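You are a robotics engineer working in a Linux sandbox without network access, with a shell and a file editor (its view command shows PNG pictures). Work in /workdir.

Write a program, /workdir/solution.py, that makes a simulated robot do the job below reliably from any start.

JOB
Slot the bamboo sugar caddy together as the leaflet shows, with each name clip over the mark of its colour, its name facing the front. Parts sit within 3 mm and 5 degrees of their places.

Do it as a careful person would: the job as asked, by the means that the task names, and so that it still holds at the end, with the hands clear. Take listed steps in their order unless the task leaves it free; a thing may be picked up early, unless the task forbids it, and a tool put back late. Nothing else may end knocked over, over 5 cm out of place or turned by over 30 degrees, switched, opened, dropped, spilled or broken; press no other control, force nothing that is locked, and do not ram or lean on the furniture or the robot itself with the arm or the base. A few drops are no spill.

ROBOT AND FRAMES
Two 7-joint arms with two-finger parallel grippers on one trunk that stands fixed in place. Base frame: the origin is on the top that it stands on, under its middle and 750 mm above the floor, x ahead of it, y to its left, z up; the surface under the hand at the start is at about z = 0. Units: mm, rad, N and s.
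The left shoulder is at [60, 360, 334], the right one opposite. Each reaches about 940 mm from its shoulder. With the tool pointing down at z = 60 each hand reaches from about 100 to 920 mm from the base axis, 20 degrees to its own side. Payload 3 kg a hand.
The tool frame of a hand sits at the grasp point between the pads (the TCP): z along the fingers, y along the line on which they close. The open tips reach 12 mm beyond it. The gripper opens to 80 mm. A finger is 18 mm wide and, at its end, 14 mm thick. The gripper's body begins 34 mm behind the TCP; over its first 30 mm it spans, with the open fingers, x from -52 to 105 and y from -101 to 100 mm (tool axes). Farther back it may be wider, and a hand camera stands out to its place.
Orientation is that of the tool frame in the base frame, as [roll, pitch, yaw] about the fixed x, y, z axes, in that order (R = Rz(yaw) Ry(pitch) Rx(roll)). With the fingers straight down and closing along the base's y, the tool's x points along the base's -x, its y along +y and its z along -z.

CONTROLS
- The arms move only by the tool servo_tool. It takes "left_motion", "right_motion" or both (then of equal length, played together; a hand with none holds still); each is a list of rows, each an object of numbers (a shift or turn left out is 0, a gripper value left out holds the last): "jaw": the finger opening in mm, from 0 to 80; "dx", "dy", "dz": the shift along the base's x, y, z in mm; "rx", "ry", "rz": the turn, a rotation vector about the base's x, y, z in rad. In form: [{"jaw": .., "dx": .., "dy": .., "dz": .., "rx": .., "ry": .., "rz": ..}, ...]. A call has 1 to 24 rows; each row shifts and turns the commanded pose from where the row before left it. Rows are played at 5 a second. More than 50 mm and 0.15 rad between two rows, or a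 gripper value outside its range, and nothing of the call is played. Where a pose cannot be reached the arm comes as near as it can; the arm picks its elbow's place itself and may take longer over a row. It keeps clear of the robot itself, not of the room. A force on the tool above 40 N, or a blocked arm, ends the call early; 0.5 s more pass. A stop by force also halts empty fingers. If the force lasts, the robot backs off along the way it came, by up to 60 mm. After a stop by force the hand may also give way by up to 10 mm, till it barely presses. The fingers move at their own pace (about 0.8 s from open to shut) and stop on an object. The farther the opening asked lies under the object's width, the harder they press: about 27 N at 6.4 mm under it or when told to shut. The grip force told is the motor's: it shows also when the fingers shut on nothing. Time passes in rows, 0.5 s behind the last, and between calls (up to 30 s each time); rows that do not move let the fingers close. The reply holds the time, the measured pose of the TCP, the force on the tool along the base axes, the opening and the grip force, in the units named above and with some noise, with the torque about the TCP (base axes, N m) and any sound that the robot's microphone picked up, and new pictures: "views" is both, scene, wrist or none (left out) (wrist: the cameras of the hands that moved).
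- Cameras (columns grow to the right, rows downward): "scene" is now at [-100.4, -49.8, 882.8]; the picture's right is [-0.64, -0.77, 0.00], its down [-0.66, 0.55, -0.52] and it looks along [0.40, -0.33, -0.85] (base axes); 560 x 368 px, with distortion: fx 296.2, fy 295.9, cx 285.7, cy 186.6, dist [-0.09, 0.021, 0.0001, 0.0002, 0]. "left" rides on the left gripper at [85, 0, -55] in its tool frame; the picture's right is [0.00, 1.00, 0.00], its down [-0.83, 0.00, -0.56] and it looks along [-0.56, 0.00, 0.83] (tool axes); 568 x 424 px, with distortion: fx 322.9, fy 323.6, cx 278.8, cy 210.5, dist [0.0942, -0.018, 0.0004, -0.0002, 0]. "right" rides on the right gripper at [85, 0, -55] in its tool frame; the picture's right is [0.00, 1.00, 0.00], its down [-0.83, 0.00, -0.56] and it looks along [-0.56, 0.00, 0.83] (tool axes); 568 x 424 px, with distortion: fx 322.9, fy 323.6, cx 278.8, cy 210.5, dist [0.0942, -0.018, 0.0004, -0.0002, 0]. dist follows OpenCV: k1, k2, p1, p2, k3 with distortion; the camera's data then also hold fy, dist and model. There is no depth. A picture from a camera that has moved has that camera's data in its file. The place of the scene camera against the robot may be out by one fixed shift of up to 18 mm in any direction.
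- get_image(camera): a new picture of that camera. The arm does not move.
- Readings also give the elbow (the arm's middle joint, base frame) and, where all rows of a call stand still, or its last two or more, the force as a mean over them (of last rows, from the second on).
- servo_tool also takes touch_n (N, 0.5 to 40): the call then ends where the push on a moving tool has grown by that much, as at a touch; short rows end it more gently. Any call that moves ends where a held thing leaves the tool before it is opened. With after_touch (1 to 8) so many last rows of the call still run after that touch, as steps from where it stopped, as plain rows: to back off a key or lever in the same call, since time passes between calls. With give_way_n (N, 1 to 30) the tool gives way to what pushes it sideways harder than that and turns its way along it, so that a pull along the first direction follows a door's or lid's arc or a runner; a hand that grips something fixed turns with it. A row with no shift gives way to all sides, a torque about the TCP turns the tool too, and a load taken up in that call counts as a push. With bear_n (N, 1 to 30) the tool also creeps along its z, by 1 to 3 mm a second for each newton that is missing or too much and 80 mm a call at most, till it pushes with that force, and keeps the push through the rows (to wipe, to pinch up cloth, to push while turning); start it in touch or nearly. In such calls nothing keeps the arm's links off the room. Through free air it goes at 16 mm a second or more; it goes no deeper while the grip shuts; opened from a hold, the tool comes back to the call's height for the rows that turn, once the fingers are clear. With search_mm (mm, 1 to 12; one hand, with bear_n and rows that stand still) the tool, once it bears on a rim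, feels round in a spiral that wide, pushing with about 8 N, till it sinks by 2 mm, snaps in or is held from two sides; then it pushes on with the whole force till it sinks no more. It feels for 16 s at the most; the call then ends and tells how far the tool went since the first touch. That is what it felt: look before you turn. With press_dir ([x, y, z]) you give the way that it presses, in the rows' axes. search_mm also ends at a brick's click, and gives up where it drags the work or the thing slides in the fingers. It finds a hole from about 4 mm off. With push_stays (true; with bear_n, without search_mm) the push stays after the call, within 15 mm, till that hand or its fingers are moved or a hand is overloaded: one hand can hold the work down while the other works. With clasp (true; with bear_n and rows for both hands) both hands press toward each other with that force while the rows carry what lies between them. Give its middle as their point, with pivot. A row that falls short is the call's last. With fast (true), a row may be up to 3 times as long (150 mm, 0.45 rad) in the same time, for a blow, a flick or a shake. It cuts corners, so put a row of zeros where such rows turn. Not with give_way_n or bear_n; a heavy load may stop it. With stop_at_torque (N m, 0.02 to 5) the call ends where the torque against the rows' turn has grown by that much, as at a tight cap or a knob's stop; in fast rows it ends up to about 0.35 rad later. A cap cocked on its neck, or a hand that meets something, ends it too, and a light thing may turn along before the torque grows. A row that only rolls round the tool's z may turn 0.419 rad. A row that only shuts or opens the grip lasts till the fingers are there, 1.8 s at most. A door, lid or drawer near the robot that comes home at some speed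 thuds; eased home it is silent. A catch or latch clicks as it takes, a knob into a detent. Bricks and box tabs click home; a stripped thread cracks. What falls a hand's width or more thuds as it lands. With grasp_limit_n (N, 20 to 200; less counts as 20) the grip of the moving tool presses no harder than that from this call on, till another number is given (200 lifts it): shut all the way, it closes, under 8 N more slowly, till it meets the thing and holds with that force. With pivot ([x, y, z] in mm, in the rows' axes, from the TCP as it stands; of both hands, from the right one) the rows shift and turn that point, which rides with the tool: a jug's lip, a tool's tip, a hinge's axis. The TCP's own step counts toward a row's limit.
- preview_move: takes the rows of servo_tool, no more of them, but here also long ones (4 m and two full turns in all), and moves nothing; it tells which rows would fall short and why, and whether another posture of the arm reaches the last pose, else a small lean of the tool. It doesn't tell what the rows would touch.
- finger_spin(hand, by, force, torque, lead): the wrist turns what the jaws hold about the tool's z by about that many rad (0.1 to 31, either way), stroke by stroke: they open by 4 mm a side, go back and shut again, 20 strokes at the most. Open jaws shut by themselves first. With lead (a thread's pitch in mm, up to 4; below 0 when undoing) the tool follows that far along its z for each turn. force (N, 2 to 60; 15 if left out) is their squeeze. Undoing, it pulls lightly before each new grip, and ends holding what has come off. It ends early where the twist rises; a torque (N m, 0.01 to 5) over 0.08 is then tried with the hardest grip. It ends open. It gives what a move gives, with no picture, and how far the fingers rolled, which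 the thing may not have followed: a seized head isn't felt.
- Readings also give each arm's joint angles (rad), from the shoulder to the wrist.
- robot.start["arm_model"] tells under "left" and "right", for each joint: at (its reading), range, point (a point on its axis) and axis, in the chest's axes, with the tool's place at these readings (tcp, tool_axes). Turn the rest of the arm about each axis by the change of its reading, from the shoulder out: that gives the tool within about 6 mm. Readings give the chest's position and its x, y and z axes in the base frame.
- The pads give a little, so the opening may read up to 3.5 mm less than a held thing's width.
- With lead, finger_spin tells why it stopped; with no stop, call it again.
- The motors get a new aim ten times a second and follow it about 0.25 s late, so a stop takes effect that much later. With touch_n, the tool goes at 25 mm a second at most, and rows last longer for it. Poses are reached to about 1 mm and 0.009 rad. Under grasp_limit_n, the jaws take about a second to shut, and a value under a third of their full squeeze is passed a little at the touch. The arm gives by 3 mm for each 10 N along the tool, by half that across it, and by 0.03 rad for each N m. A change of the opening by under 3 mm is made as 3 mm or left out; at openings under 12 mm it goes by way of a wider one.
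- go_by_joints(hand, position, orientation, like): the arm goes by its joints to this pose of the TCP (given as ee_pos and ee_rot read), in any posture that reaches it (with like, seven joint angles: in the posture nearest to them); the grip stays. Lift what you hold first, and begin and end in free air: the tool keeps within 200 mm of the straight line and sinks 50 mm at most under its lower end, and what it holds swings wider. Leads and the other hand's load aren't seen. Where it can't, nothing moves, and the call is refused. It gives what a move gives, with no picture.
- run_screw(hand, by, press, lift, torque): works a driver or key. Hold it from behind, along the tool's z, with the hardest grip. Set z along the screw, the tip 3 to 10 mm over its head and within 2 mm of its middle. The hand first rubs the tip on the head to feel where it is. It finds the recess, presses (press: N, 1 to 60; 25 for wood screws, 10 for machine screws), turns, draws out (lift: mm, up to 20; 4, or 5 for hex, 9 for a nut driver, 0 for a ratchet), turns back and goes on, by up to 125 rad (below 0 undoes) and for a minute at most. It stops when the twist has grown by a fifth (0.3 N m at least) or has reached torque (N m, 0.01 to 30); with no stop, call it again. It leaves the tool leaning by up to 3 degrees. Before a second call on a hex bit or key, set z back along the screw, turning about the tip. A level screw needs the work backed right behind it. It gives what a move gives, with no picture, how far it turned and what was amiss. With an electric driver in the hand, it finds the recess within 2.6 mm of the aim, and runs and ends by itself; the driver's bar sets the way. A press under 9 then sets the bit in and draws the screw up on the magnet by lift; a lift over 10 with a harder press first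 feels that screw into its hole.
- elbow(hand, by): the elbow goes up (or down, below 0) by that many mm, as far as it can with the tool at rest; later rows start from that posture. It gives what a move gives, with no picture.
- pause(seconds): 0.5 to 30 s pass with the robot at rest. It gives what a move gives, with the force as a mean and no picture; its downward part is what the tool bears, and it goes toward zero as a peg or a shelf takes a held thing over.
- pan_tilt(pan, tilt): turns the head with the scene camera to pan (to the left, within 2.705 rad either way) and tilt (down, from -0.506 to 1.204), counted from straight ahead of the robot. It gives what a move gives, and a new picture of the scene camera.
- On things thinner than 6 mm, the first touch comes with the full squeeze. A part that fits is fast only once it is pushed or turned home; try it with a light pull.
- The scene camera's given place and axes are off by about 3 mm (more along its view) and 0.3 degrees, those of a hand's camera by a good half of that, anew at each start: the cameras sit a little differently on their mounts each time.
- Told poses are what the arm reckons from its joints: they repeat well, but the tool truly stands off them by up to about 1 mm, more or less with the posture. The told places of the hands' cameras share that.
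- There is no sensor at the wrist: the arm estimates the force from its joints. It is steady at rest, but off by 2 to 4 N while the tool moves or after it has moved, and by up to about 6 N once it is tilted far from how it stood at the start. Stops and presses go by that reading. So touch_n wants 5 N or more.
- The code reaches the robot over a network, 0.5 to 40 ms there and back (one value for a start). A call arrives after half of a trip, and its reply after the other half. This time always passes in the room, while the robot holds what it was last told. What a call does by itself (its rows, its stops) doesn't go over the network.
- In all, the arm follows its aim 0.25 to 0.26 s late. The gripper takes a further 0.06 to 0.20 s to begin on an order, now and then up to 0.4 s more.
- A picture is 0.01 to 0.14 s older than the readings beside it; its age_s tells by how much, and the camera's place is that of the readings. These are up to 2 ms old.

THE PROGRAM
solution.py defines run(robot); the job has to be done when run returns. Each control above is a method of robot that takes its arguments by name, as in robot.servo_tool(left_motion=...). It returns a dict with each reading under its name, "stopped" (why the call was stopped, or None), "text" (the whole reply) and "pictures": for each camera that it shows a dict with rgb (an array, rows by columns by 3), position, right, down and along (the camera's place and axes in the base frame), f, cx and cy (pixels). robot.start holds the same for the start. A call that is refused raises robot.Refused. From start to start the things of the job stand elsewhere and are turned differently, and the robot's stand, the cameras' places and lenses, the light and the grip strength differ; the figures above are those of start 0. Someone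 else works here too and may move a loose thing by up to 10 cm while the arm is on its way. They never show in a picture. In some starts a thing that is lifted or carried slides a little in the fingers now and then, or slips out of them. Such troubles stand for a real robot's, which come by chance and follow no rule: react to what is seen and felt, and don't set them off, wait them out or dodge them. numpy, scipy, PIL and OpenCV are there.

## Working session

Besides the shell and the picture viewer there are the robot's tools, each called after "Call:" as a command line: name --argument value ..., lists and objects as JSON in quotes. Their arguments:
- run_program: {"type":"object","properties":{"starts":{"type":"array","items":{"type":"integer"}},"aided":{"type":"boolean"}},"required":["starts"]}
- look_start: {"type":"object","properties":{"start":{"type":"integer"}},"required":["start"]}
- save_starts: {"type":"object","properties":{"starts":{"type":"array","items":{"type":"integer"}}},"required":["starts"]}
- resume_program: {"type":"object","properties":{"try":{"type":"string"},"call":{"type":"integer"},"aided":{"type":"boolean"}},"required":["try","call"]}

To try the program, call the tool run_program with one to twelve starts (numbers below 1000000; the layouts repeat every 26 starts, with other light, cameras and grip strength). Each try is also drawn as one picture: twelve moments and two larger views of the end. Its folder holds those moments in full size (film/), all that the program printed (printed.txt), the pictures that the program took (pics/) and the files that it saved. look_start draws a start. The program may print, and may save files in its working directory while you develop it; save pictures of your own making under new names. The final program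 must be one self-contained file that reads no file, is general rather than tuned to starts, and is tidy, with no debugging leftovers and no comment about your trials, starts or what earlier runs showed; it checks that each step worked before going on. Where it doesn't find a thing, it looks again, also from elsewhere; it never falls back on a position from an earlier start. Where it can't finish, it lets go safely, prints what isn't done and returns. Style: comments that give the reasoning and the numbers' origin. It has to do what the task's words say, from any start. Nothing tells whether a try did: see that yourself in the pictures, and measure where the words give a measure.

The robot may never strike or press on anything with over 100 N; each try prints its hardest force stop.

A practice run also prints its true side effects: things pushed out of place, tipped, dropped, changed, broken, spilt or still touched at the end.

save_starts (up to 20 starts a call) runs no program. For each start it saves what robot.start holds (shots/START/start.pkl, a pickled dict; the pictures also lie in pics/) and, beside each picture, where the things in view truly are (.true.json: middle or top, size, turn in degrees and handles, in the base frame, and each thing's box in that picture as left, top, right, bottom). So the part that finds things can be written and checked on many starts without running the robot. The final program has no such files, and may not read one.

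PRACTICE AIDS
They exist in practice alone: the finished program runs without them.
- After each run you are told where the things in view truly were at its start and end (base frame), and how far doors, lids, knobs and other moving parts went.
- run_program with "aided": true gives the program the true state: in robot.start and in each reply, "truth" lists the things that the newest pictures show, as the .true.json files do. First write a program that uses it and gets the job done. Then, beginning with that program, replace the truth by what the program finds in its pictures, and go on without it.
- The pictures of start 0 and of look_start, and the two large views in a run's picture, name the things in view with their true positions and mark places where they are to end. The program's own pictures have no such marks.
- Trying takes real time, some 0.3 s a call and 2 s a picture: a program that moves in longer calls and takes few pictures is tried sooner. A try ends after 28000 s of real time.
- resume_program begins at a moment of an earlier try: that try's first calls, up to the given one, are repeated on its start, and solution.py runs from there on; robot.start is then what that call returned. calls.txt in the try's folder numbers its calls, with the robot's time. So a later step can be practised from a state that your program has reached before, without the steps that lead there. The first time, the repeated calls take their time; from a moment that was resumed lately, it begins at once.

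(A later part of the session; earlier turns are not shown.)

```bash
cd /workdir; wc -l src/*.py src_v6/*.py; ls; cat build.py
```

```text
    21 src/p0_head.py
    61 src/p1_math.py
    91 src/p2_shape.py
   161 src/p3_view.py
    70 src/p4_kit.py
   233 src/p5_fit.py
   185 src/p6_reach.py
    80 src/p7_arm.py
   857 src/p8_job.py
    20 src_v6/p0_head.py
    49 src_v6/p1_math.py
    83 src_v6/p2_shape.py
   121 src_v6/p3_view.py
    70 src_v6/p4_kit.py
   174 src_v6/p5_fit.py
   186 src_v6/p6_reach.py
    79 src_v6/p7_arm.py
   666 src_v6/p8_job.py
  3207 total
__pycache__
build.py
devhook.py
drops.py
explib.py
faults.py
kin.py
lg.sh
margins.py
mont.py
ov.py
pics
replay.py
runs
shape_p.pkl
shapefit.py
shapefit2.py
shots
solution.py
src
src_v1
src_v2
src_v3
src_v4
src_v5
src_v6
start0
t1.py
t_agr.py
t_clip.py
t_dbg.py
t_drops.py
t_fetch.py
t_hunt.py
t_hunt2.py
t_own.py
t_plan.py
t_plan2.py
t_reach.py
t_s2.py
t_search.py
t_survey.py
t_track.py
t_watch.py
tab.py
vis.py
import glob,sys
parts=[open(f).read().strip('\n') for f in sorted(glob.glob('/workdir/src/p*.py'))]
src='\n\n\n'.join(parts)+'\n'
if len(sys.argv)>1 and sys.argv[1]=='dev': src+='\n\n'+open('/workdir/devhook.py').read()
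open('/workdir/solution.py','w').write(src)
```

```bash
cd /workdir; cat src/p0_head.py src/p1_math.py src/p2_shape.py src/p3_view.py
```

```text
"""Slots the bamboo sugar caddy together in the leaflet's order: the three fins, the high, the middle
and the low cross wall, the header sign, and the four name clips, each over the mark of its colour.

Every thing is known as a rigid shape. It is found, and followed from then on, by laying that shape's
edges on the edges in the hand cameras' pictures. The right arm does the work; the left one lends its
camera, which shows from the side how a part hangs in the right hand. Each part is measured before it
is gripped, after it is lifted, over its slots and after it is let go, and a step that fails is redone.

Lengths are in mm, and a pose is a 4 x 4 matrix.
"""

import collections
import contextlib
import itertools
import math

import cv2
import numpy as np
from numpy.linalg import inv, norm
from scipy.spatial.transform import Rotation


# ---------------------------------------------------------------- poses

def rot(axis, angle):
    """Rotation matrix (or a stack of them) about axis 0, 1 or 2."""
    angle = np.asarray(angle, float)
    i, j = (axis + 1) % 3, (axis + 2) % 3
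    R = np.zeros(angle.shape + (3, 3))
    R[..., axis, axis] = 1
    R[..., i, i] = R[..., j, j] = np.cos(angle)
    R[..., j, i] = np.sin(angle)
    R[..., i, j] = -R[..., j, i]
    return R


def pose(at=(0, 0, 0), R=np.eye(3)):
    T = np.eye(4)
    T[:3, :3], T[:3, 3] = R, at
    return T


def flat(x, y, z=0.0, deg=0.0):
    """An upright pose, turned by deg about the vertical."""
    return pose((x, y, z), rot(2, math.radians(deg)))


def nudge(v):
    """The pose of a shift v[:3] and a rotation vector v[3:]."""
    return pose(v[:3], Rotation.from_rotvec(v[3:]).as_matrix())


def apart(A, B):
    """Shift and rotation vector that lead from pose A to pose B, in A's axes."""
    D = inv(A) @ B
    return np.r_[D[:3, 3], Rotation.from_matrix(D[:3, :3]).as_rotvec()]


def apply(T, points):
    return points @ T[:3, :3].T + T[:3, 3]


def heading(T):
    """The direction of a pose's x axis, seen from above, in degrees."""
    return math.degrees(math.atan2(T[1, 0], T[0, 0]))


def raised(T, dz):
    return flat(0, 0, dz) @ T


def grid(T, xs, ys, zs):
    """A grid of points on a body at T."""
    return apply(T, np.array(list(itertools.product(xs, ys, zs)), float))


def frames(ways):
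    """Rotations whose x axes are the given unit vectors."""
    side = np.cross(ways, (0.48, 0.6, 0.64))   # any direction will do that no edge of a part has
    side /= norm(side, axis=-1, keepdims=True)
    return np.stack([ways, side, np.cross(ways, side)], -1)


# ---------------------------------------------------------------- shapes

class Slab:
    """An outline in the x-z plane (anticlockwise), extruded along y, then put at `at`."""

    CELL = 0.25  # mm per cell of the raster that answers "is this point inside?"

    def __init__(self, outline, thick, at=np.eye(4), holes=()):
        self.outline, self.half, self.at = np.array(outline, float), thick / 2, at
        self.holes = [np.array(h, float)[::-1] for h in holes]
        self.lo, self.hi = self.outline.min(0), self.outline.max(0)
        raster = np.zeros(((self.hi - self.lo) / self.CELL).astype(int)[::-1] + 2, np.uint8)
        cv2.fillPoly(raster, [np.round((o - self.lo) / self.CELL).astype(np.int32)
                              for o in [self.outline] + self.holes], 1)
        # Shrunk by half a millimetre, so that a slab does not hide its own edges.
        self.raster = cv2.erode(raster, np.ones((5, 5), np.uint8), borderValue=0) > 0

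    def edges(self, step):
        """Points along all edges: rows of [point, tangent, normal of either face]."""
        rows = []
        for ring in [self.outline] + self.holes:
            ring = np.insert(ring, 1, 0.0, axis=1)
            ways = np.roll(ring, -1, 0) - ring
            lengths = norm(ways, axis=1)
            ways /= lengths[:, None]
            outs = np.stack([ways[:, 2], 0 * lengths, -ways[:, 0]], 1)
            across = np.array([0.0, 1, 0])
            for i, (p, way, out, length) in enumerate(zip(ring, ways, outs, lengths)):
                if length > 4:  # shorter edges drown in the blur of their neighbours
                    for s in self._spread(length, step):
                        for side in (-across, across):
                            rows.append([p + s * way + self.half * side, way, out, side])
                if out @ outs[i - 1] < 0.8 and min(length, lengths[i - 1]) > 4:
                    for s in self._spread(2 * self.half, step):
                        rows.append([p + (s - self.half) * across, across, out, outs[i - 1]])
        rows = np.array(rows) @ self.at[:3, :3].T
        rows[:, 0] += self.at[:3, 3]
        return rows

    @staticmethod
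    def _spread(length, step):
        n = max(1, int(length / step + 0.37))
        return (np.arange(n) + 0.5) * length / n

    def hides(self, T, eye, points):
        """Which of the points this slab, on a body at T, hides from the eye."""
        back = inv(T @ self.at)
        a = apply(back, points)
        d = apply(back, eye) - a
        d[np.abs(d) < 1e-9] = 1e-9
        t0 = (np.array([self.lo[0], 0.4 - self.half, self.lo[1]]) - a) / d
        t1 = (np.array([self.hi[0], self.half - 0.4, self.hi[1]]) - a) / d
        enter = np.maximum(np.minimum(t0, t1).max(1), 0)
        leave = np.minimum(np.maximum(t0, t1).min(1), 1)
        hit = np.flatnonzero(enter < leave)
        t = enter[hit, None] + (leave - enter)[hit, None] * np.linspace(0.02, 0.98, 9)
        xz = a[hit, None, ::2] + t[..., None] * d[hit, None, ::2]
        cell = np.round((xz - self.lo) / self.CELL).astype(int)
        hidden = np.zeros(len(points), bool)
        hidden[hit] = self.raster[cell[..., 1], cell[..., 0]].any(1)
        return hidden


class Shape:
    """A rigid body of slabs."""

    def __init__(self, *slabs, step=4.0):
        self.slabs = slabs
        self.edges = np.concatenate([s.edges(step) for s in slabs])
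        self.points = self.edges[:, 0]
        self.bounds = np.array([self.points.min(0), self.points.max(0)])

    def leeway(self):
        """For each edge point, how far the edges in line with it go on, in the direction where that is less."""
        to = self.points - self.points[:, None]
        along = np.einsum("ijk,ik->ij", to, self.edges[:, 1])
        along[(to ** 2).sum(2) - along ** 2 > 0.1] = 0
        return np.minimum(along.max(1), -along.min(1))


def box(x0, x1, z0, z1):
    return [(x0, z0), (x1, z0), (x1, z1), (x0, z1)]


def slot(x, mouth, root, half=2.9, bevel=2.5):
    """Outline points, in anticlockwise order, of one of the kit's slots: 5.8 wide, with a bevelled mouth."""
    s = 1 if root > mouth else -1
    return [(x - s * (half + bevel), mouth), (x - s * half, mouth + s * bevel), (x - s * half, root),
            (x + s * half, root), (x + s * half, mouth + s * bevel), (x + s * (half + bevel), mouth)]


# ---------------------------------------------------------------- seeing

CELL = 3.0   # mm per cell of the search grid
WAYS = 12    # edge directions told apart in the search


def edge_maps(gx, gy, half):
    """For each direction, how much of such an edge (0 to 1) the colour slopes show; a half at the slope `half`."""
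    maps = []
    for angle in np.arange(WAYS) * math.pi / WAYS:
        c, s = math.cos(angle), math.sin(angle)
        contrast = np.maximum(norm(gy * c - gx * s, axis=2) - 2 * norm(gx * c + gy * s, axis=2), 0)
        maps.append(contrast ** 2 / (contrast ** 2 + half ** 2))
    return maps


def way_of(direction):
    """Which of the edge maps holds edges of that direction."""
    return np.round(np.arctan2(direction[..., 1], direction[..., 0]) / math.pi * WAYS).astype(int) % WAYS


class View:
    """One picture with its camera; `mount.at` corrects the told place of the camera."""

    def __init__(self, picture, mount, blinds=()):
        axes = np.array([picture["right"], picture["down"], picture["along"]], float).T
        self.told = pose(picture["position"], Rotation.from_matrix(axes).as_matrix())
        self.mount = mount
        self.f = np.array([picture["f"], picture.get("fy", picture["f"])])
        self.centre = np.array([picture["cx"], picture["cy"]])
        self.dist = np.array(picture.get("dist", np.zeros(5)), float)
        self.rgb = np.asarray(picture["rgb"], np.float32)
        self.size = np.array(self.rgb.shape[1::-1])
        self.blinds = list(blinds)  # (shape, pose) of what stands before the lens
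        self.smooth = cv2.GaussianBlur(self.rgb, (0, 0), 0.8)
        self.slope = [cv2.Sobel(self.smooth, cv2.CV_32F, *d, scale=1 / 8) for d in ((1, 0), (0, 1))]
        # Edges are judged against the local brightness, so dark wood counts like pale wood.
        grey = cv2.GaussianBlur(self.rgb.mean(2), (0, 0), 3)
        self.level = grey + 0.25 * grey.mean()

    @property
    def cam(self):
        return self.told @ self.mount.at

    def project(self, points):
        c = apply(inv(self.cam), points)
        xy = np.clip(c[..., :2] / np.maximum(c[..., 2:], 1e-3), -2, 2)
        x, y = xy[..., 0], xy[..., 1]
        r2 = x * x + y * y
        k1, k2, p1, p2, k3 = self.dist
        near = np.minimum(r2, 2)  # the lens polynomial folds back far outside the picture
        gain = 1 + near * (k1 + near * (k2 + near * k3))
        return np.stack([x * gain + 2 * p1 * x * y + p2 * (r2 + 2 * x * x),
                         y * gain + p1 * (r2 + 2 * y * y) + 2 * p2 * x * y], -1) * self.f + self.centre

    def inside(self, uv, border=4):
        return np.all((uv > border) & (uv < self.size - 1 - border), -1)

    def open_to(self, points, bodies):
        """Which points are in the picture and behind none of the (shape, pose) bodies."""
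        free = self.inside(self.project(points))
        for shape, T in list(bodies) + self.blinds:
            for slab in shape.slabs:
                free[free] = ~slab.hides(T, self.cam[:3, 3], points[free])
        return free

    def visible(self, edges, bodies):
        """Which edge points (base frame) can be seen, on an edge that is not seen end on."""
        to_eye = self.cam[:3, 3] - edges[:, 0]
        to_eye /= norm(to_eye, axis=1)[:, None]
        along, face_a, face_b = np.einsum("nkj,nj->kn", edges[:, 1:], to_eye)
        seen = (np.maximum(face_a, face_b) > 0.03) & (np.abs(along) < 0.96)
        seen[seen] = self.open_to(edges[seen, 0], bodies)
        return seen

    def trace(self, edges):
        """Pixels of edge points, and the unit vectors along and across the edge there."""
        uv = self.project(edges[:, 0])
        along = self.project(edges[:, 0] + edges[:, 1]) - uv
        along /= norm(along, axis=1, keepdims=True) + 1e-9
        return uv, along, along[:, ::-1] * (1, -1)

    def sway(self, edges, T):
        """Pixels by which edge points move across their edges, per mm and rad of the frame T."""
        uv, _, across = self.trace(edges)
        moved = self.project(edges[:, :1] + 0.1 * T[:3, :3].T) - uv[:, None]
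        per_mm = np.einsum("nij,nj->ni", moved, across) / 0.1
        return np.c_[per_mm, np.cross(apply(inv(T), edges[:, 0]), per_mm)]

    @staticmethod
    def sample(image, uv):
        uv = uv.astype(np.float32)
        return cv2.remap(image, uv[..., 0], uv[..., 1], cv2.INTER_LINEAR, borderMode=cv2.BORDER_REPLICATE)

    def crossings(self, edges, reach):
        """Every half pixel across each edge point: how much of an edge lies there, and just where."""
        uv, along, across = self.trace(edges)
        offsets = np.arange(-reach - 0.5, reach + 0.6, 0.5)
        line = uv[:, None] + offsets[:, None] * across[:, None]
        gx, gy = (sum(self.sample(s, line + k * along[:, None]) for k in (-1.5, 0, 1.5)) / 3 for s in self.slope)
        normal = norm(gx * across[:, None, :1] + gy * across[:, None, 1:], axis=2)
        astray = norm(gx * along[:, None, :1] + gy * along[:, None, 1:], axis=2)
        left, mid, right = normal[:, :-2], normal[:, 1:-1], normal[:, 2:]
        contrast = np.maximum(mid - 1.5 * astray[:, 1:-1], 0) / self.sample(self.level, uv[:, None])
        # Weight: a half at a slope of 4 % of the brightness per pixel, well above the grain.
        weight = ((mid >= left) & (mid > right)) * contrast ** 2 / (contrast ** 2 + 0.04 ** 2)
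        peak = np.clip(0.25 * (left - right) / np.minimum(left - 2 * mid + right, -1e-6), -0.25, 0.25)
        return weight, offsets[1:-1] + peak

    def misses(self, edges, reach):
        """How many pixels each edge point lies off the nearest good edge, and that edge's weight."""
        weight, offset = self.crossings(edges, reach)
        best = np.arange(len(edges)), np.argmax(weight * np.exp(-0.5 * (offset / (0.6 * reach)) ** 2), 1)
        return offset[best], weight[best]

    def echoes(self, xs, ys, z):
        """For each direction, a map (0 to 100) of the picture's edges as if they lay at height z."""
        uv = self.project(np.stack(np.broadcast_arrays(xs[:, None], ys, z), -1))
        plan = self.sample(self.smooth, uv) / self.sample(self.level, uv)[..., None]
        return np.array([cv2.dilate((100 * self.inside(uv) * echo).astype(np.uint8), np.ones((2, 2), np.uint8))
                         for echo in edge_maps(*np.gradient(plan, axis=(0, 1)), 0.06)])


class Clues:
    """The edges in a picture that the known ones do not account for."""

    def __init__(self, view, known):
        self.view, self.eye = view, view.cam[:3, 3]
        uv, along, _ = view.trace(known)
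        maps = edge_maps(*[s / view.level[..., None] for s in view.slope], 0.04)
        for centre, way in zip(np.round(uv).astype(int).tolist(), way_of(along)):
            for near in (way - 1, way, way + 1):
                cv2.circle(maps[near % WAYS], centre, 3, 0, -1)
        # Widened to about 3 pixels either way, which is what the steps of the search leave open.
        self.maps = np.array([cv2.blur(cv2.dilate(m, np.ones((3, 3), np.uint8)), (4, 4)) for m in maps])

    def rate(self, points, ways):
        """How much of an edge (0 to 1) lies at each of the points, along its direction."""
        uv = self.view.project(points)
        u, v = np.moveaxis(np.clip(uv + 0.5, 0, self.view.size - 1).astype(int), -1, 0)
        return self.maps[way_of(self.view.project(points + ways) - uv), v, u] * self.view.inside(uv)

    def strokes(self):
        """For each straight stretch of edge, 20 pixels or longer, the rays from the eye to its ends."""
        view = self.view
        grey = 255 * np.sqrt(view.rgb.mean(2) / view.rgb.max())   # the root brings out what is in the shade
        ends = cv2.createLineSegmentDetector().detect(grey.astype(np.uint8))[0].reshape(-1, 2, 2)
        ends = (ends[norm(ends[:, 0] - ends[:, 1], axis=1) > 20] - view.centre) / view.f
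        ends = cv2.undistortPoints(ends.reshape(-1, 1, 2), np.eye(3), view.dist).reshape(-1, 2, 2)
        rays = np.insert(ends, 2, 1, axis=2) @ view.cam[:3, :3].T
        points = self.eye + np.linspace(rays[:, 0], rays[:, 1], 12, axis=1)
        return rays[self.rate(points, 0.01 * np.diff(rays, axis=1)).mean(1) > 0.3]


def placed(edges, T):
    """The edge rows of a body that stands at T."""
    out = edges @ T[:3, :3].T
    out[:, 0] += T[:3, 3]
    return out
```

```bash
cd /workdir; cat src/p4_kit.py src/p5_fit.py
```

```text
# ---------------------------------------------------------------- the kit
# The sizes were measured with the hand camera. A part's x runs along it, y through it and
# z up. The caddy's x points to its front, and its origin lies under its middle.

PLATE = 5.0                  # thickness of fins, walls and sign
FLOOR = 16.0                 # height of the caddy's floor
BOARD = 8.0                  # height of the grey board that everything stands on
FIN_PLACES = (-58, 0, 58)    # y of the floor slots
BAYS = (-87, -29, 29, 87)    # y of the four compartments and of their colour marks
SIGN_ROOT = 129.0            # height of the roots of the sign's slots in the sides
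FRONT = 97.0                 # x of the face that bears the marks


def block(length, width, height, holes=()):
    """A slab that lies flat on z = 0."""
    lying = pose((0, 0, height / 2), rot(0, -math.pi / 2))
    return Slab(box(-length / 2, length / 2, -width / 2, width / 2), height, lying, holes)


def base_shape():
    """The floor with two holes for each fin, and the two stepped sides, slotted at the back for the sign."""
    holes = [box(x - 15.75, x + 15.75, y - 3.1, y + 3.1) for x in (-42, 42) for y in FIN_PLACES]
    side = [(-97, FLOOR), (97, FLOOR), (97, 66), (69, 66), (-55.5, 116), (-67, 151),
            *slot(-82, 151, SIGN_ROOT), (-97, 151)]
    return Shape(block(194, 242, FLOOR, holes), *[Slab(side, PLATE, flat(0, y)) for y in (-118.5, 118.5)])


def fin_shape():
    """Two tabs below, and above three steps, each slotted half way down for a cross wall."""
    tab = [(-15, 0), (-15, -9), (-13, -11), (13, -11), (15, -9), (15, 0)]
    return Shape(Slab([(-95, 0), *[(x + u, z) for x in (-42, 42) for u, z in tab], (95, 0), (95, 50),
                       *slot(82, 50, 25), (68.5, 50), (14, 75), *slot(0, 75, 37.5), (-14, 75),
                       (-69, 100), *slot(-82, 100, 50), (-95, 100)], PLATE))


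def wall_shape(height):
    """Slotted half way up for each fin."""
    slots = [p for x in FIN_PLACES for p in slot(x, 0, height / 2)]
    return Shape(Slab([(-112, 0), *slots, (112, 0), (115, 3), (115, height), (-115, height), (-115, 3)], PLATE))


def sign_shape():
    """Notched below for the two sides."""
    return Shape(Slab([(-131, 0), *slot(-118.5, 0, 12), *slot(118.5, 0, 12), (131, 0), (131, 46),
                       (123, 54), (-123, 54), (-131, 46)], PLATE))


def clip_shape():
    """A U that rests on an edge at z = 0. The long leg, at -y, bears the name."""
    profile = [(-5.75, -15), (-2.8, -13), (-2.8, 0), (2.8, 0), (2.8, -22), (5.75, -24), (5.75, 5), (-5.75, 5)]
    return Shape(Slab(profile, 40, flat(0, 0, 0, -90)), step=2.5)


class Thing:
    """A body at the pose `at` on another one, or in the robot's base frame."""

    def __init__(self, name, shape=None, on=None, at=np.eye(4)):
        self.name, self.shape, self.on, self.at = name, shape, on, at

    @property
    def T(self):
        return self.at if self.on is None else self.on.T @ self.at

    def rides_on(self, other):
        return self is other or (self.on is not None and self.on.rides_on(other))

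    def hand_over(self, on):
        self.at, self.on = inv(on.T) @ self.T, on


# ---------------------------------------------------------------- finding things
# How far a fit may move a thing (one sigma; mm along and rad about the thing's own axes).

ANYWHERE = (30, 30, 1.5, 1e-4, 1e-4, 0.3)      # it stands upright on the board
ON_BOARD = (30, 30, 0.1, 1e-4, 1e-4, 0.3)      # the same, with the board's height taken as known
NEARBY = (3, 3, 1.5, 1e-4, 1e-4, 0.03)         # the same, once it has been snapped to its edges
NUDGED = (12, 12, 0, 0, 0, 0.035)              # spans that cover the coarse search's grid
SLID = (4, 0, 6, 0, 0.12, 0)                   # spans in which a part that has slid is sought
FALLEN = (8, 8, 8, 0.1, 0.1, 0.1)              # it lies or leans anyhow
MOUNT = (1.5, 1.5, 3, 0.004, 0.004, 0.004)     # a hand camera's told place is off by about this


def stray_edges(clues, middle, spread, longest, number=16):
    """Straight edges in space that all pictures show and nothing known has: middle, direction and length."""
    heights, found, best = np.array(list(itertools.product(range(0, 181, 4), repeat=2))), [], []
    for clue in clues:
        for rays in clue.strokes():
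            # Each end lies somewhere on its ray, below the top of the finished caddy; the other pictures tell where.
            ends = clue.eye + rays * ((heights - clue.eye[2]) / np.minimum(rays[:, 2], -1e-3))[..., None]
            ends = ends[(norm(ends.mean(1)[:, :2] - middle, axis=1) < spread)
                        & (norm(ends[:, 1] - ends[:, 0], axis=1) < longest)]
            if len(ends):
                lengths = norm(ends[:, 1] - ends[:, 0], axis=1)
                ways, points = np.diff(ends, axis=1) / lengths[:, None, None], np.linspace(*ends.swapaxes(0, 1), 12, axis=1)
                score = sum(c.rate(points, ways).mean(1) for c in clues)
                i = score.argmax()
                found.append((score[i] * lengths[i] ** 0.25, ends[i].mean(0), ways[i, 0], lengths[i]))
    for _, at, way, length in sorted(found, key=lambda f: -f[0]):
        if len(best) < number and all(abs(way @ w) < 0.99 or norm(np.cross(at - a, w)) > 7 for a, w, _ in best):
            best.append((at, way, length))
    return best


def hinge(clues, shape, anchors, at, way):
    """The best score and pose of a shape that has one of the edge points `anchors` at `at`, its edge along `way`."""
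    rolls = np.concatenate([frames(s * way) @ rot(0, np.radians(np.arange(0, 360, 6))) for s in (1, -1)])
    R = rolls[:, None] @ frames(anchors[:, 1]).swapaxes(1, 2)
    shifts, R = (at - (R @ anchors[:, 0, :, None])[..., 0]).reshape(-1, 3), R.reshape(-1, 3, 3)
    edges = np.random.default_rng(0).permutation(shape.edges)
    for count, keep in ((16, 1000), (150, 1)):   # a few edge points sift the poses, and many choose from the rest
        points, ways, face_a, face_b = np.einsum("nij,pkj->knpi", R, edges[:count], optimize=True)
        points = points + shifts[:, None]
        # A tenth of an edge is found anywhere by chance, and nothing lies under the counter's top.
        score = sum(((c.rate(points, ways) - 0.1) * (np.maximum(face_a @ (c.eye - at), face_b @ (c.eye - at)) > 0)).sum(1)
                    for c in clues) - 1000 * (points[..., 2].min(1) < -5)
        top = np.argsort(-score)[:keep]
        R, shifts = R[top], shifts[top]
    return score.max(), pose(shifts[0], R[0])


class Scene:
    """The things whose places are known, and how to match them with pictures."""

    def __init__(self):
        self.things = []

    def bodies(self):
        return [(t.shape, t.T) for t in self.things]

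    def riders(self, *carriers):
        return [t for t in self.things if any(t.rides_on(c) for c in carriers)]

    def hidden(self, eye, points):
        """The share of the points that something hides from the eye."""
        return np.any([slab.hides(T, eye, points) for shape, T in self.bodies() for slab in shape.slabs], 0).mean()

    def sightings(self, views, things, free=()):
        """For each view that shows any of the things: it, their visible edges, and how many pixels
        these move per mm and rad of each free thing (six columns for each; a camera may be one)."""
        edges = np.concatenate([placed(t.shape.edges, t.T) for t in things])
        owner = np.repeat(np.arange(len(things)), [len(t.shape.edges) for t in things])
        for view in views:
            seen = view.visible(edges, self.bodies())
            if seen.any():
                sways = [-view.sway(edges[seen], view.cam) if t is view.mount else
                         view.sway(edges[seen], t.T) * np.array([o.rides_on(t) for o in things])[owner[seen], None]
                         for t in free]
                yield view, edges[seen], np.hstack(sways) if free else None

    def snap(self, views, thing, spans, things=None):
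        """Tries all moves of the thing within the spans (mm and rad, own axes) and takes the best.

        A plate's two edges look alike, so a fit that starts a few pixels off may settle on the wrong one.
        """
        things = things or self.riders(thing)
        points = np.concatenate([apply(t.T, t.shape.points) for t in things])
        frame = next((view.cam for view in views if view.mount is thing), thing.T)
        # A step of the grid moves no point by more than a millimetre.
        unit = np.repeat([1, 1 / norm(points - frame[:3, 3], axis=1).max()], 3)
        steps = np.array(list(itertools.product(*[range(-n, n + 1) for n in np.ceil(spans / unit).astype(int)])))
        grid, score = (steps * unit).astype(np.float32), -0.15 * norm(steps, axis=1)
        for view, edges, sway in self.sightings(views, things, [thing]):
            reach = min(int((np.abs(sway) @ spans).max()) + 2, 80)
            weight, _ = view.crossings(edges, reach)
            # Each edge is widened to about a step either way.
            wide = 2 * max(1, round(np.median(norm(sway[:, :3], axis=1)))) + 1
            weight = cv2.blur(cv2.dilate(weight, np.ones((1, wide), np.uint8)), (wide, 1))
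            cells = np.clip(2 * (sway.astype(np.float32) @ grid.T + reach) + 0.5, 0, 4 * reach).astype(np.int16)
            score += np.take_along_axis(weight, cells, 1).sum(0)
        thing.at = thing.at @ nudge(grid[score.argmax()])

    def fit(self, views, free, reaches=(4, 3, 2, 2), things=None):
        """Moves the free things ({thing: sigmas}) till the edges lie on those in the pictures."""
        before = [t.at for t in free]
        stiffness = np.concatenate(list(free.values())) ** -2.0
        for reach in reaches:
            rows = [(sway, *view.misses(edges, reach))
                    for view, edges, sway in self.sightings(views, things or self.riders(*free), free)]
            if not rows:
                return
            J, miss, weight = map(np.concatenate, zip(*rows))
            drift = np.concatenate([apart(at, t.at) for at, t in zip(before, free)])
            step = np.zeros(len(drift))
            for _ in range(5):
                # Neighbouring points share their errors, so each counts for a half at most.
                w = 0.5 * weight / (1 + (3 * (miss - J @ step) / reach) ** 2)
                step = np.linalg.solve(J.T @ (J * w[:, None]) + np.diag(stiffness),
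                                       J.T @ (w * miss) - stiffness * drift)
            for t, v in zip(free, step.reshape(-1, 6)):
                t.at = t.at @ nudge(v)

    def support(self, views, things):
        """How many of the things' visible edge points lie on an edge, and how many there are."""
        hits = count = 0
        for view, edges, _ in self.sightings(views, things):
            miss, weight = view.misses(edges, 3)
            hits += weight @ np.exp(-0.5 * miss ** 2)
            count += len(miss)
        return hits, count

    def share(self, views, thing):
        """The share of edge points that lie on an edge, of the thing and all that rides on it."""
        hits, count = self.support(views, self.riders(thing))
        return hits / (count + 1)

    def track(self, views, thing, sigmas, heights, spans=SLID):
        """Measures a part that has most likely stayed put, but may have slid in its own plane to about one
        of the heights. Returns the share of its edge points that lie on an edge."""
        before, results = thing.at, []
        for height in (None, *heights):
            thing.at = before @ flat(0, 0, height or 0)
            if height is not None:
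                self.snap(views, thing, spans)
            self.fit(views, {thing: sigmas})
            # A search always finds a little more by chance, so it has to win by a tenth.
            results.append((self.share(views, thing) * (1 if height is None else 0.9), thing.at))
        share, thing.at = max(results, key=lambda r: r[0])
        return share

    def agreement(self, views, thing):
        """The share of edge points that lie on an edge, of those that fix x or those that fix y.

        The worse of the two counts: a plate that has slid along itself still matches in most of its length.
        """
        hits, count = np.full(2, 4.0), np.full(2, 8.0)
        for view, edges, sway in self.sightings(views, self.riders(thing), [thing]):
            miss, weight = view.misses(edges, 3)
            share = sway[:, :2] ** 2
            share /= share.sum(1, keepdims=True) + 1e-9
            hits += weight * np.exp(-0.5 * miss ** 2) @ share
            count += share.sum(0)
        return (hits / count).min()

    def guesses(self, views, thing, middle, spread, number=10):
        """Upright poses, within `spread` (x, y) of `middle`, where the thing's top edges find echoes."""
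        edges = np.concatenate([placed(t.shape.edges, inv(thing.T) @ t.T) for t in self.riders(thing)])
        edges = edges[(edges[:, 2:, 2].max(1) > 0.99)][::4]
        levels, level_of = np.unique(np.round(edges[:, 0, 2]), return_inverse=True)
        rim = int(norm(edges[:, 0, :2], axis=1).max() / CELL) + 1
        nx, ny = (2 * np.array(spread) / CELL).astype(int)
        xs, ys = (m - s + CELL * np.arange(-rim, n + rim) for m, s, n in zip(middle, spread, (nx, ny)))
        echoes = [np.max([v.echoes(xs, ys, BOARD + z) for v in views], 0) for z in levels]
        found = []
        # Turned by half a step of 3 degrees, a point 130 mm out is still within its cell's blur.
        for deg in range(-180, 180, 3):
            turned = placed(edges, flat(0, 0, 0, deg))
            cells = np.round(turned[:, 0, :2] / CELL).astype(int) + rim
            score = np.zeros((nx, ny), np.uint16)
            for (i, j), way, level in zip(cells, way_of(turned[:, 1]), level_of):
                score += echoes[level][way, i:i + nx, j:j + ny]
            for _ in range(3):
                i, j = np.unravel_index(score.argmax(), score.shape)
                found.append((int(score[i, j]), flat(xs[i + rim], ys[j + rim], BOARD, deg)))
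                score[max(i - 4, 0):i + 5, max(j - 4, 0):j + 5] = 0
        best = []
        for _, T in sorted(found, key=lambda f: -f[0]):
            if len(best) < number and all(norm(apart(T, B) / (12, 12, 1, 1, 1, 0.2)) > 1 for B in best):
                best.append(T)
        return best

    def choose(self, views, things, options):
        """Gives the things those poses, of several sets, with which they explain the pictures best."""
        def merit(poses):
            for thing, at in zip(things, poses):
                thing.at = at
            hits, count = self.support(views, self.riders(*things))
            # A fifth of the points find some edge by chance; only hits beyond that count.
            return hits - 0.2 * count

        merit(max(options, key=merit))

    def search(self, views, thing, middle, spread):
        """Finds the thing, with all that rides on it, within `spread` (x, y) of `middle`."""
        options = []
        for T in self.guesses(views, thing, middle, spread):
            thing.at = T
            self.snap(views, thing, NUDGED)
            self.fit(views, {thing: ANYWHERE})
            options.append([thing.at])
        self.choose(views, [thing], options)

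    def settle(self, views, thing, poses):
        """Fits a fallen thing, starting from each of the poses. Only slots or legs tell which way round it lies."""
        middle, options = pose(thing.shape.bounds.mean(0)), []
        for at, signs in itertools.product(poses, ((1, 1, 1), (1, -1, -1), (-1, 1, -1), (-1, -1, 1))):
            thing.at = at @ middle @ pose(R=np.diag(signs)) @ inv(middle)
            self.fit(views, {thing: FALLEN}, (7, 5))
            self.snap(views, thing, (3, 4, 4, 0, 0, 0))
            self.fit(views, {thing: FALLEN})
            options.append([thing.at])
        self.choose(views, [thing], options)

    def hunt(self, views, thing, middle, spread):
        """Finds a thing, however it lies, within `spread` of `middle` (x, y), by swinging it round stray edges."""
        self.things.remove(thing)
        clues = [Clues(view, edges) for view, edges, _ in self.sightings(views, self.things)]
        self.things.append(thing)
        shape, leeway = thing.shape, thing.shape.leeway()
        finds = [hinge(clues, shape, shape.edges[leeway >= min(length / 2 - 6, leeway.max())], at, way)
                 for at, way, length in stray_edges(clues, middle, spread, 2 * leeway.max() + 16)]
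        self.settle(views, thing, [T for _, T in sorted(finds, key=lambda f: -f[0])[:4]] or [thing.at])
```

```bash
cd /workdir; cat src/p6_reach.py src/p7_arm.py
```

```text
# ---------------------------------------------------------------- the arms' reach
# Links and ranges are those of robot.start["arm_model"], with every joint turned back to zero.
# They are the right arm's; with the same readings the left arm stands as its mirror image.

SHOULDER = np.array([60.0, -360, 334])
UPPER, FORE, PALM = np.array([[82.5, 0, 316], [-82.5, 0, 384], [-88, 0, 207]])
RANGES = np.array([(-2.862, 2.862), (-1.728, 1.728), (-2.862, 2.862), (0.105, 3.037),
                   (-2.862, 2.862), (-0.576, 3.124), (-3.648, 2.077)])
DOWN = np.diag([-1.0, 1, -1])       # fingers down, the camera on the side of -x
MIRROR = np.diag([1.0, -1, 1, 1])
KNUCKLES = np.array([(0, -65, -70), (0, 65, -70), (70, 0, -65.0)])   # balls of 45 mm radius here fill the hand


def chain(q):
    """For postures q: the tool's poses, and a point on and the direction of each joint's axis."""
    shape = q.shape[:-1]
    R, at = np.broadcast_to(np.eye(3), shape + (3, 3)), np.broadcast_to(SHOULDER, shape + (3,))
    points, axes = [], []
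    for i, link in enumerate((None, None, UPPER, FORE, None, PALM, None)):
        axis = 1 if i % 2 else 2
        points.append(at)
        axes.append(R[..., axis])
        R = R @ rot(axis, q[..., i])
        at = at if link is None else at + R @ link
    T = np.zeros(shape + (4, 4))
    T[..., :3, :3], T[..., :3, 3], T[..., 3, 3] = R, at, 1
    return T, np.stack(points, -2), np.stack(axes, -2)


def postures(T):
    """The postures that reach the pose T. With the last joint given, the others follow in closed form."""
    q7 = np.linspace(*RANGES[6], 191)
    R6 = T[:3, :3] @ rot(2, -q7)
    wrist = T[:3, 3] - R6 @ PALM - SHOULDER
    a, b = norm(UPPER), norm(FORE)
    with np.errstate(invalid="ignore"):
        q4 = np.arccos(((wrist ** 2).sum(1) - a * a - b * b) / (2 * a * b))
        q4 += math.atan2(UPPER[0], UPPER[2]) - math.atan2(FORE[0], FORE[2])
        in4, in6 = rot(1, -q4) @ UPPER + FORE, np.einsum("nji,nj->ni", R6, wrist)
        roll = np.arcsin(-in6[:, 1] / in4[:, 0])
    found = []
    for q5 in (roll, np.sign(roll) * math.pi - roll):
        q6 = np.arctan2(in4[:, 0] * np.cos(q5), in4[:, 2]) - np.arctan2(in6[:, 0], in6[:, 2])
        q6 = (q6 + 2) % math.tau - 2
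        R3 = R6 @ rot(1, -q6) @ rot(2, -q5) @ rot(1, -q4)
        for s in (1, -1):
            q1, q3 = np.arctan2(s * R3[:, 1, 2], s * R3[:, 0, 2]), np.arctan2(s * R3[:, 2, 1], -s * R3[:, 2, 0])
            found.append(np.stack([q1, s * np.arccos(np.clip(R3[:, 2, 2], -1, 1)), q3, q4, q5, q6, q7], 1))
    Q = np.concatenate(found)
    return Q[np.all((Q > RANGES[:, 0]) & (Q < RANGES[:, 1]), 1)]


def rear_room(points, axes, rear):
    """How far the elbow's housing, a drum 220 long and 140 across, keeps ahead of x = rear."""
    along = np.abs(axes[..., 3, 0])
    return points[..., 3, 0] - 110 * along - 70 * np.sqrt(np.maximum(1 - along ** 2, 0)) - rear


def own_room(tool, axes, riders):
    """How far points that ride with the tool keep off the arm's own shoulder.

    That is a drum 260 long and 114 across, its rims rounded by 20, on a column 120 across.
    """
    p = riders @ tool[..., :3, :3].swapaxes(-1, -2) + tool[..., None, :3, 3] - SHOULDER
    along = np.abs(p @ axes[..., 1, :, None])[..., 0]
    across = np.sqrt(np.maximum((p ** 2).sum(-1) - along ** 2, 0))
    drum = np.hypot(np.maximum(along - 110, 0), np.maximum(across - 37, 0)) - 20
    foot = np.hypot(norm(p[..., :2], axis=-1), np.maximum(p[..., 2], 0)) - 60
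    return np.minimum(drum, foot).min(-1)


def strain(Q, rear, load=np.zeros((1, 3))):
    """Under 1 for an easy posture, about 10 for one past bearing.

    Easy: no joint near its end, the elbow up, ahead of `rear` and off the neck, the hand and its
    load (points in the tool's axes) off the arm's own shoulder, and the arm hardly twisted.
    """
    spare = np.minimum(Q - RANGES[:, 0], RANGES[:, 1] - Q)
    tool, points, axes = chain(Q)
    elbow = points[..., 3, :]
    # The arm itself keeps its hand off the shoulder, but it does not know of the load.
    lacks = [*np.moveaxis((0.2 - spare) / 0.055, -1, 0), (15 - rear_room(points, axes, rear)) / 8,
             (65 - own_room(tool, axes, KNUCKLES)) / 8, (25 - own_room(tool, axes, load)) / 5,
             (540 - elbow[..., 2]) / 60, (230 - norm(elbow[..., :2], axis=-1)) / 30]
    return (np.maximum(lacks, 0) ** 2).sum(0) + 0.6 * (Q[..., 2] ** 2 + Q[..., 4] ** 2)


def skeleton(q):
    """Points along the middle of the arm and hand; no part of them is over 70 mm from one."""
    tool, points, _ = chain(q)
    bones = np.concatenate([points[[0, 3, 5]], apply(tool, np.array([(0, 0, -207), (0, 0, 0.0)]))])
    return np.concatenate([*np.linspace(bones[:-1], bones[1:], 8), apply(tool, KNUCKLES)])


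def column(T, shift, rear, load):
    """The easiest way to move straight between T and T shifted: its strain, and the posture at the shifted end.

    The servo spreads a move over the joints with the least turning, so that is what is followed here.
    """
    Q, ends = postures(T), postures(pose(shift) @ T)
    if not len(Q) or not len(ends):
        return math.inf, None
    Q = Q[np.argsort(strain(Q, rear, load))[:24]]
    worst, steps = strain(Q, rear, load), int(norm(shift) / 20) + 1
    for _ in range(steps):
        tool, points, axes = chain(Q)
        J = np.concatenate([np.cross(axes, tool[:, None, :3, 3] - points), axes], 2).swapaxes(1, 2)
        Q = Q + np.linalg.pinv(J)[..., :3] @ shift / steps
        worst = np.maximum(worst, strain(Q, rear, load))
    best = worst.argmin()
    return worst[best], ends[norm(ends - Q[best], axis=1).argmin()]


# ---------------------------------------------------------------- room for the hand
# Boxes round the hand, in the tool's axes, as the other hand's camera shows it: low and high corner.

TIP = 12.0   # the fingertips reach this far beyond the TCP
HOUSING = np.array([[(-20, -102, -44), (20, 102, -34)], [(-32, -104, -105), (32, 104, -44)],   # body
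                    [(-52, -18, -85), (-28, 18, -45)],                                         # connector
                    [(75, -14, -82), (110, 14, -48)], [(20, -8, -95), (80, 8, -58)],           # camera, strut
                    [(-55, -55, -270), (55, 55, -105)]], float)                                # wrist
FINGER = Shape(Slab([(5, -7), (10, -22), (10, -36), (28, -36), (28, -24), (16, -5), (16, 13.5), (0, 13.5), (0, -7)],
                    23, flat(0, 0, 0, 90)))
HAND = Shape(*[Slab(box(lo[0], hi[0], lo[2], hi[2]), hi[1] - lo[1]) for lo, hi in HOUSING])


def finger_boxes(opening):
    y = opening / 2
    right = np.array([[(-9.5, y, -6), (9.5, y + 14, TIP)], [(-11, y, -34), (11, y + 26, -6)]])
    return np.concatenate([right, right * (1, -1, 1)])


def gap(T, boxes, points):
    """The least distance between the points and the boxes of a body at T."""
    local = apply(inv(T), points)[:, None]
    lo, hi = boxes.min(1), boxes.max(1)
    return math.sqrt((np.maximum(np.maximum(lo - local, local - hi), 0) ** 2).sum(2).min())


def filled(boxes):
    """Points that fill the boxes, 12 mm apart at most."""
    return np.concatenate([grid(np.eye(4), *[np.linspace(a, b, int(abs(b - a) / 12) + 2) for a, b in box.T])
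                           for box in boxes])


class Bulk:
    """The hand with its fingers at that opening and with the part that it holds, if any."""

    def __init__(self, opening, part=None):
        self.lumps = [(np.eye(4), np.concatenate([HOUSING, finger_boxes(opening)]))]
        self.load = np.zeros((1, 3))
        if part:
            self.lumps.append((part.at, part.bounds[None]))
            self.load = apply(part.at, part.rim)
        self.points = np.concatenate([apply(at, filled(boxes)) for at, boxes in self.lumps])

    def gap(self, T, points):
        return min(gap(T @ at, boxes, points) for at, boxes in self.lumps)


def route(start, end, bulk, obstacles, rear):
    """Postures by which the hand gets from one posture to another."""
    def room(q):
        tool, points, axes = chain(q)
        low = apply(tool, bulk.points)
        # The arm's own foot stands under the shoulder, and the leaflet in line with it.
        return (bulk.gap(tool, obstacles) - 28, rear_room(points, axes, rear), own_room(tool, axes, bulk.load) - 35,
                low[:, 0].min() - 150, norm(low[:, :2] - SHOULDER[:2], axis=1).min() - 170)

    # On the way there may be 8 mm less room than is wanted, or than there is at either end.
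    allowed = np.minimum(np.minimum(room(start), room(end)), 0) - 8
    out = np.array([0, 0.3, 0, -0.45, 0, 0.15, 0])   # stretches the arm out, and up a little, at the same tilt
    ways = [[]]
    for k in (1, 2):
        ways += [[(start + end) / 2 + k * out], [start + k * out, end + k * out]]
    lacks = []
    for way in ways:
        stops = np.array([start, *way, end])
        path = np.concatenate([np.linspace(a, b, 16) for a, b in zip(stops, stops[1:])])
        lacks.append(np.maximum(allowed - np.min([room(q) for q in path], 0), 0).sum())
        if lacks[-1] == 0:
            break
    return [*ways[np.argmin(lacks)], end]


# ---------------------------------------------------------------- driving the arms

class Trouble(Exception):
    """A step did not work out."""


class Arm:
    """One arm. Rows shift the commanded pose, so that (`aim`) is kept beside the measured one."""

    def __init__(self, robot, side):
        self.robot, self.side = robot, side
        self.mirror = MIRROR if side == "left" else np.eye(4)
        self.hand, self.camera = Thing("hand"), Thing("camera")
        self.read(robot.start)
        self.aim = self.hand.at

    def read(self, reply):
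        turn = Rotation.from_euler("xyz", reply[f"{self.side}_ee_rot"]).as_matrix()
        self.hand.at = pose(reply[f"{self.side}_ee_pos"], turn)
        self.q = np.array(reply[f"{self.side}_joint angles"], float)
        self.width = reply[f"{self.side}_gripper_width"]
        self.stopped = reply.get("stopped")
        if self.stopped:
            self.aim = self.hand.at

    def play(self, rows, **options):
        self.read(self.robot.servo_tool(**{f"{self.side}_motion": rows}, **options))

    def move(self, *poses, step=40.0, jaw=None, touch=None):
        """Goes straight from pose to pose, `step` mm a row. False if something stopped it on the way."""
        rows = []
        for T in poses:
            shift = T[:3, 3] - self.aim[:3, 3]
            turn = Rotation.from_matrix(T[:3, :3] @ self.aim[:3, :3].T).as_rotvec()
            # A turn counts by the way of a point 130 mm out, such as a wall's end.
            count = int(max(norm(shift) / step, norm(turn) / min(step / 130, 0.12))) + 1
            row = dict(zip(("dx", "dy", "dz", "rx", "ry", "rz"), (np.r_[shift, turn] / count).tolist()))
            rows += [row if jaw is None else {**row, "jaw": min(float(jaw), 80)}] * count
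            self.aim = T
        # Two still rows let the arm catch up with its aim, so the readings suit a picture.
        rows += [{}] * 2
        for i in range(0, len(rows), 24):
            self.play(rows[i:i + 24], **({"touch_n": touch} if touch else {}))
            if self.stopped:
                return False
        return True

    def swing(self, q, splits=2):
        """Goes by the joints to the posture q. A swing that is refused is tried in halves."""
        T = self.mirror @ chain(q)[0] @ self.mirror
        try:
            reply = self.robot.go_by_joints(
                hand=self.side, position=T[:3, 3].tolist(), like=q.tolist(),
                orientation=Rotation.from_matrix(T[:3, :3]).as_euler("xyz").tolist())
        except self.robot.Refused as refusal:
            if not splits:
                raise Trouble(f"the arm finds no way: {refusal}") from None
            self.swing((self.q + q) / 2, splits - 1)
            return self.swing(q, splits - 1)
        self.aim = T
        self.read(reply)
        if self.stopped:
            raise Trouble(f"the arm was stopped on its way: {self.stopped}")

    def grip(self, opening):
        self.play([{"jaw": min(float(opening), 80)}, {}, {}])

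    def rest(self):
        self.read(self.robot.pause(seconds=0.5))

    def fingers(self):
        """The fingers as (shape, pose); the pads give by 0.7 mm each."""
        return [(FINGER, self.hand.T @ flat(0, 0, 0, deg) @ flat(0, self.width / 2 - 0.7)) for deg in (0, 180)]

    def view(self, other=None):
        """A picture of the hand's camera, in which the other arm's hand may stand."""
        blinds = self.fingers() + ([(HAND, other.hand.T), *other.fingers()] if other else [])
        return View(self.robot.get_image(camera=self.side)["pictures"][self.side], self.camera, blinds)
```

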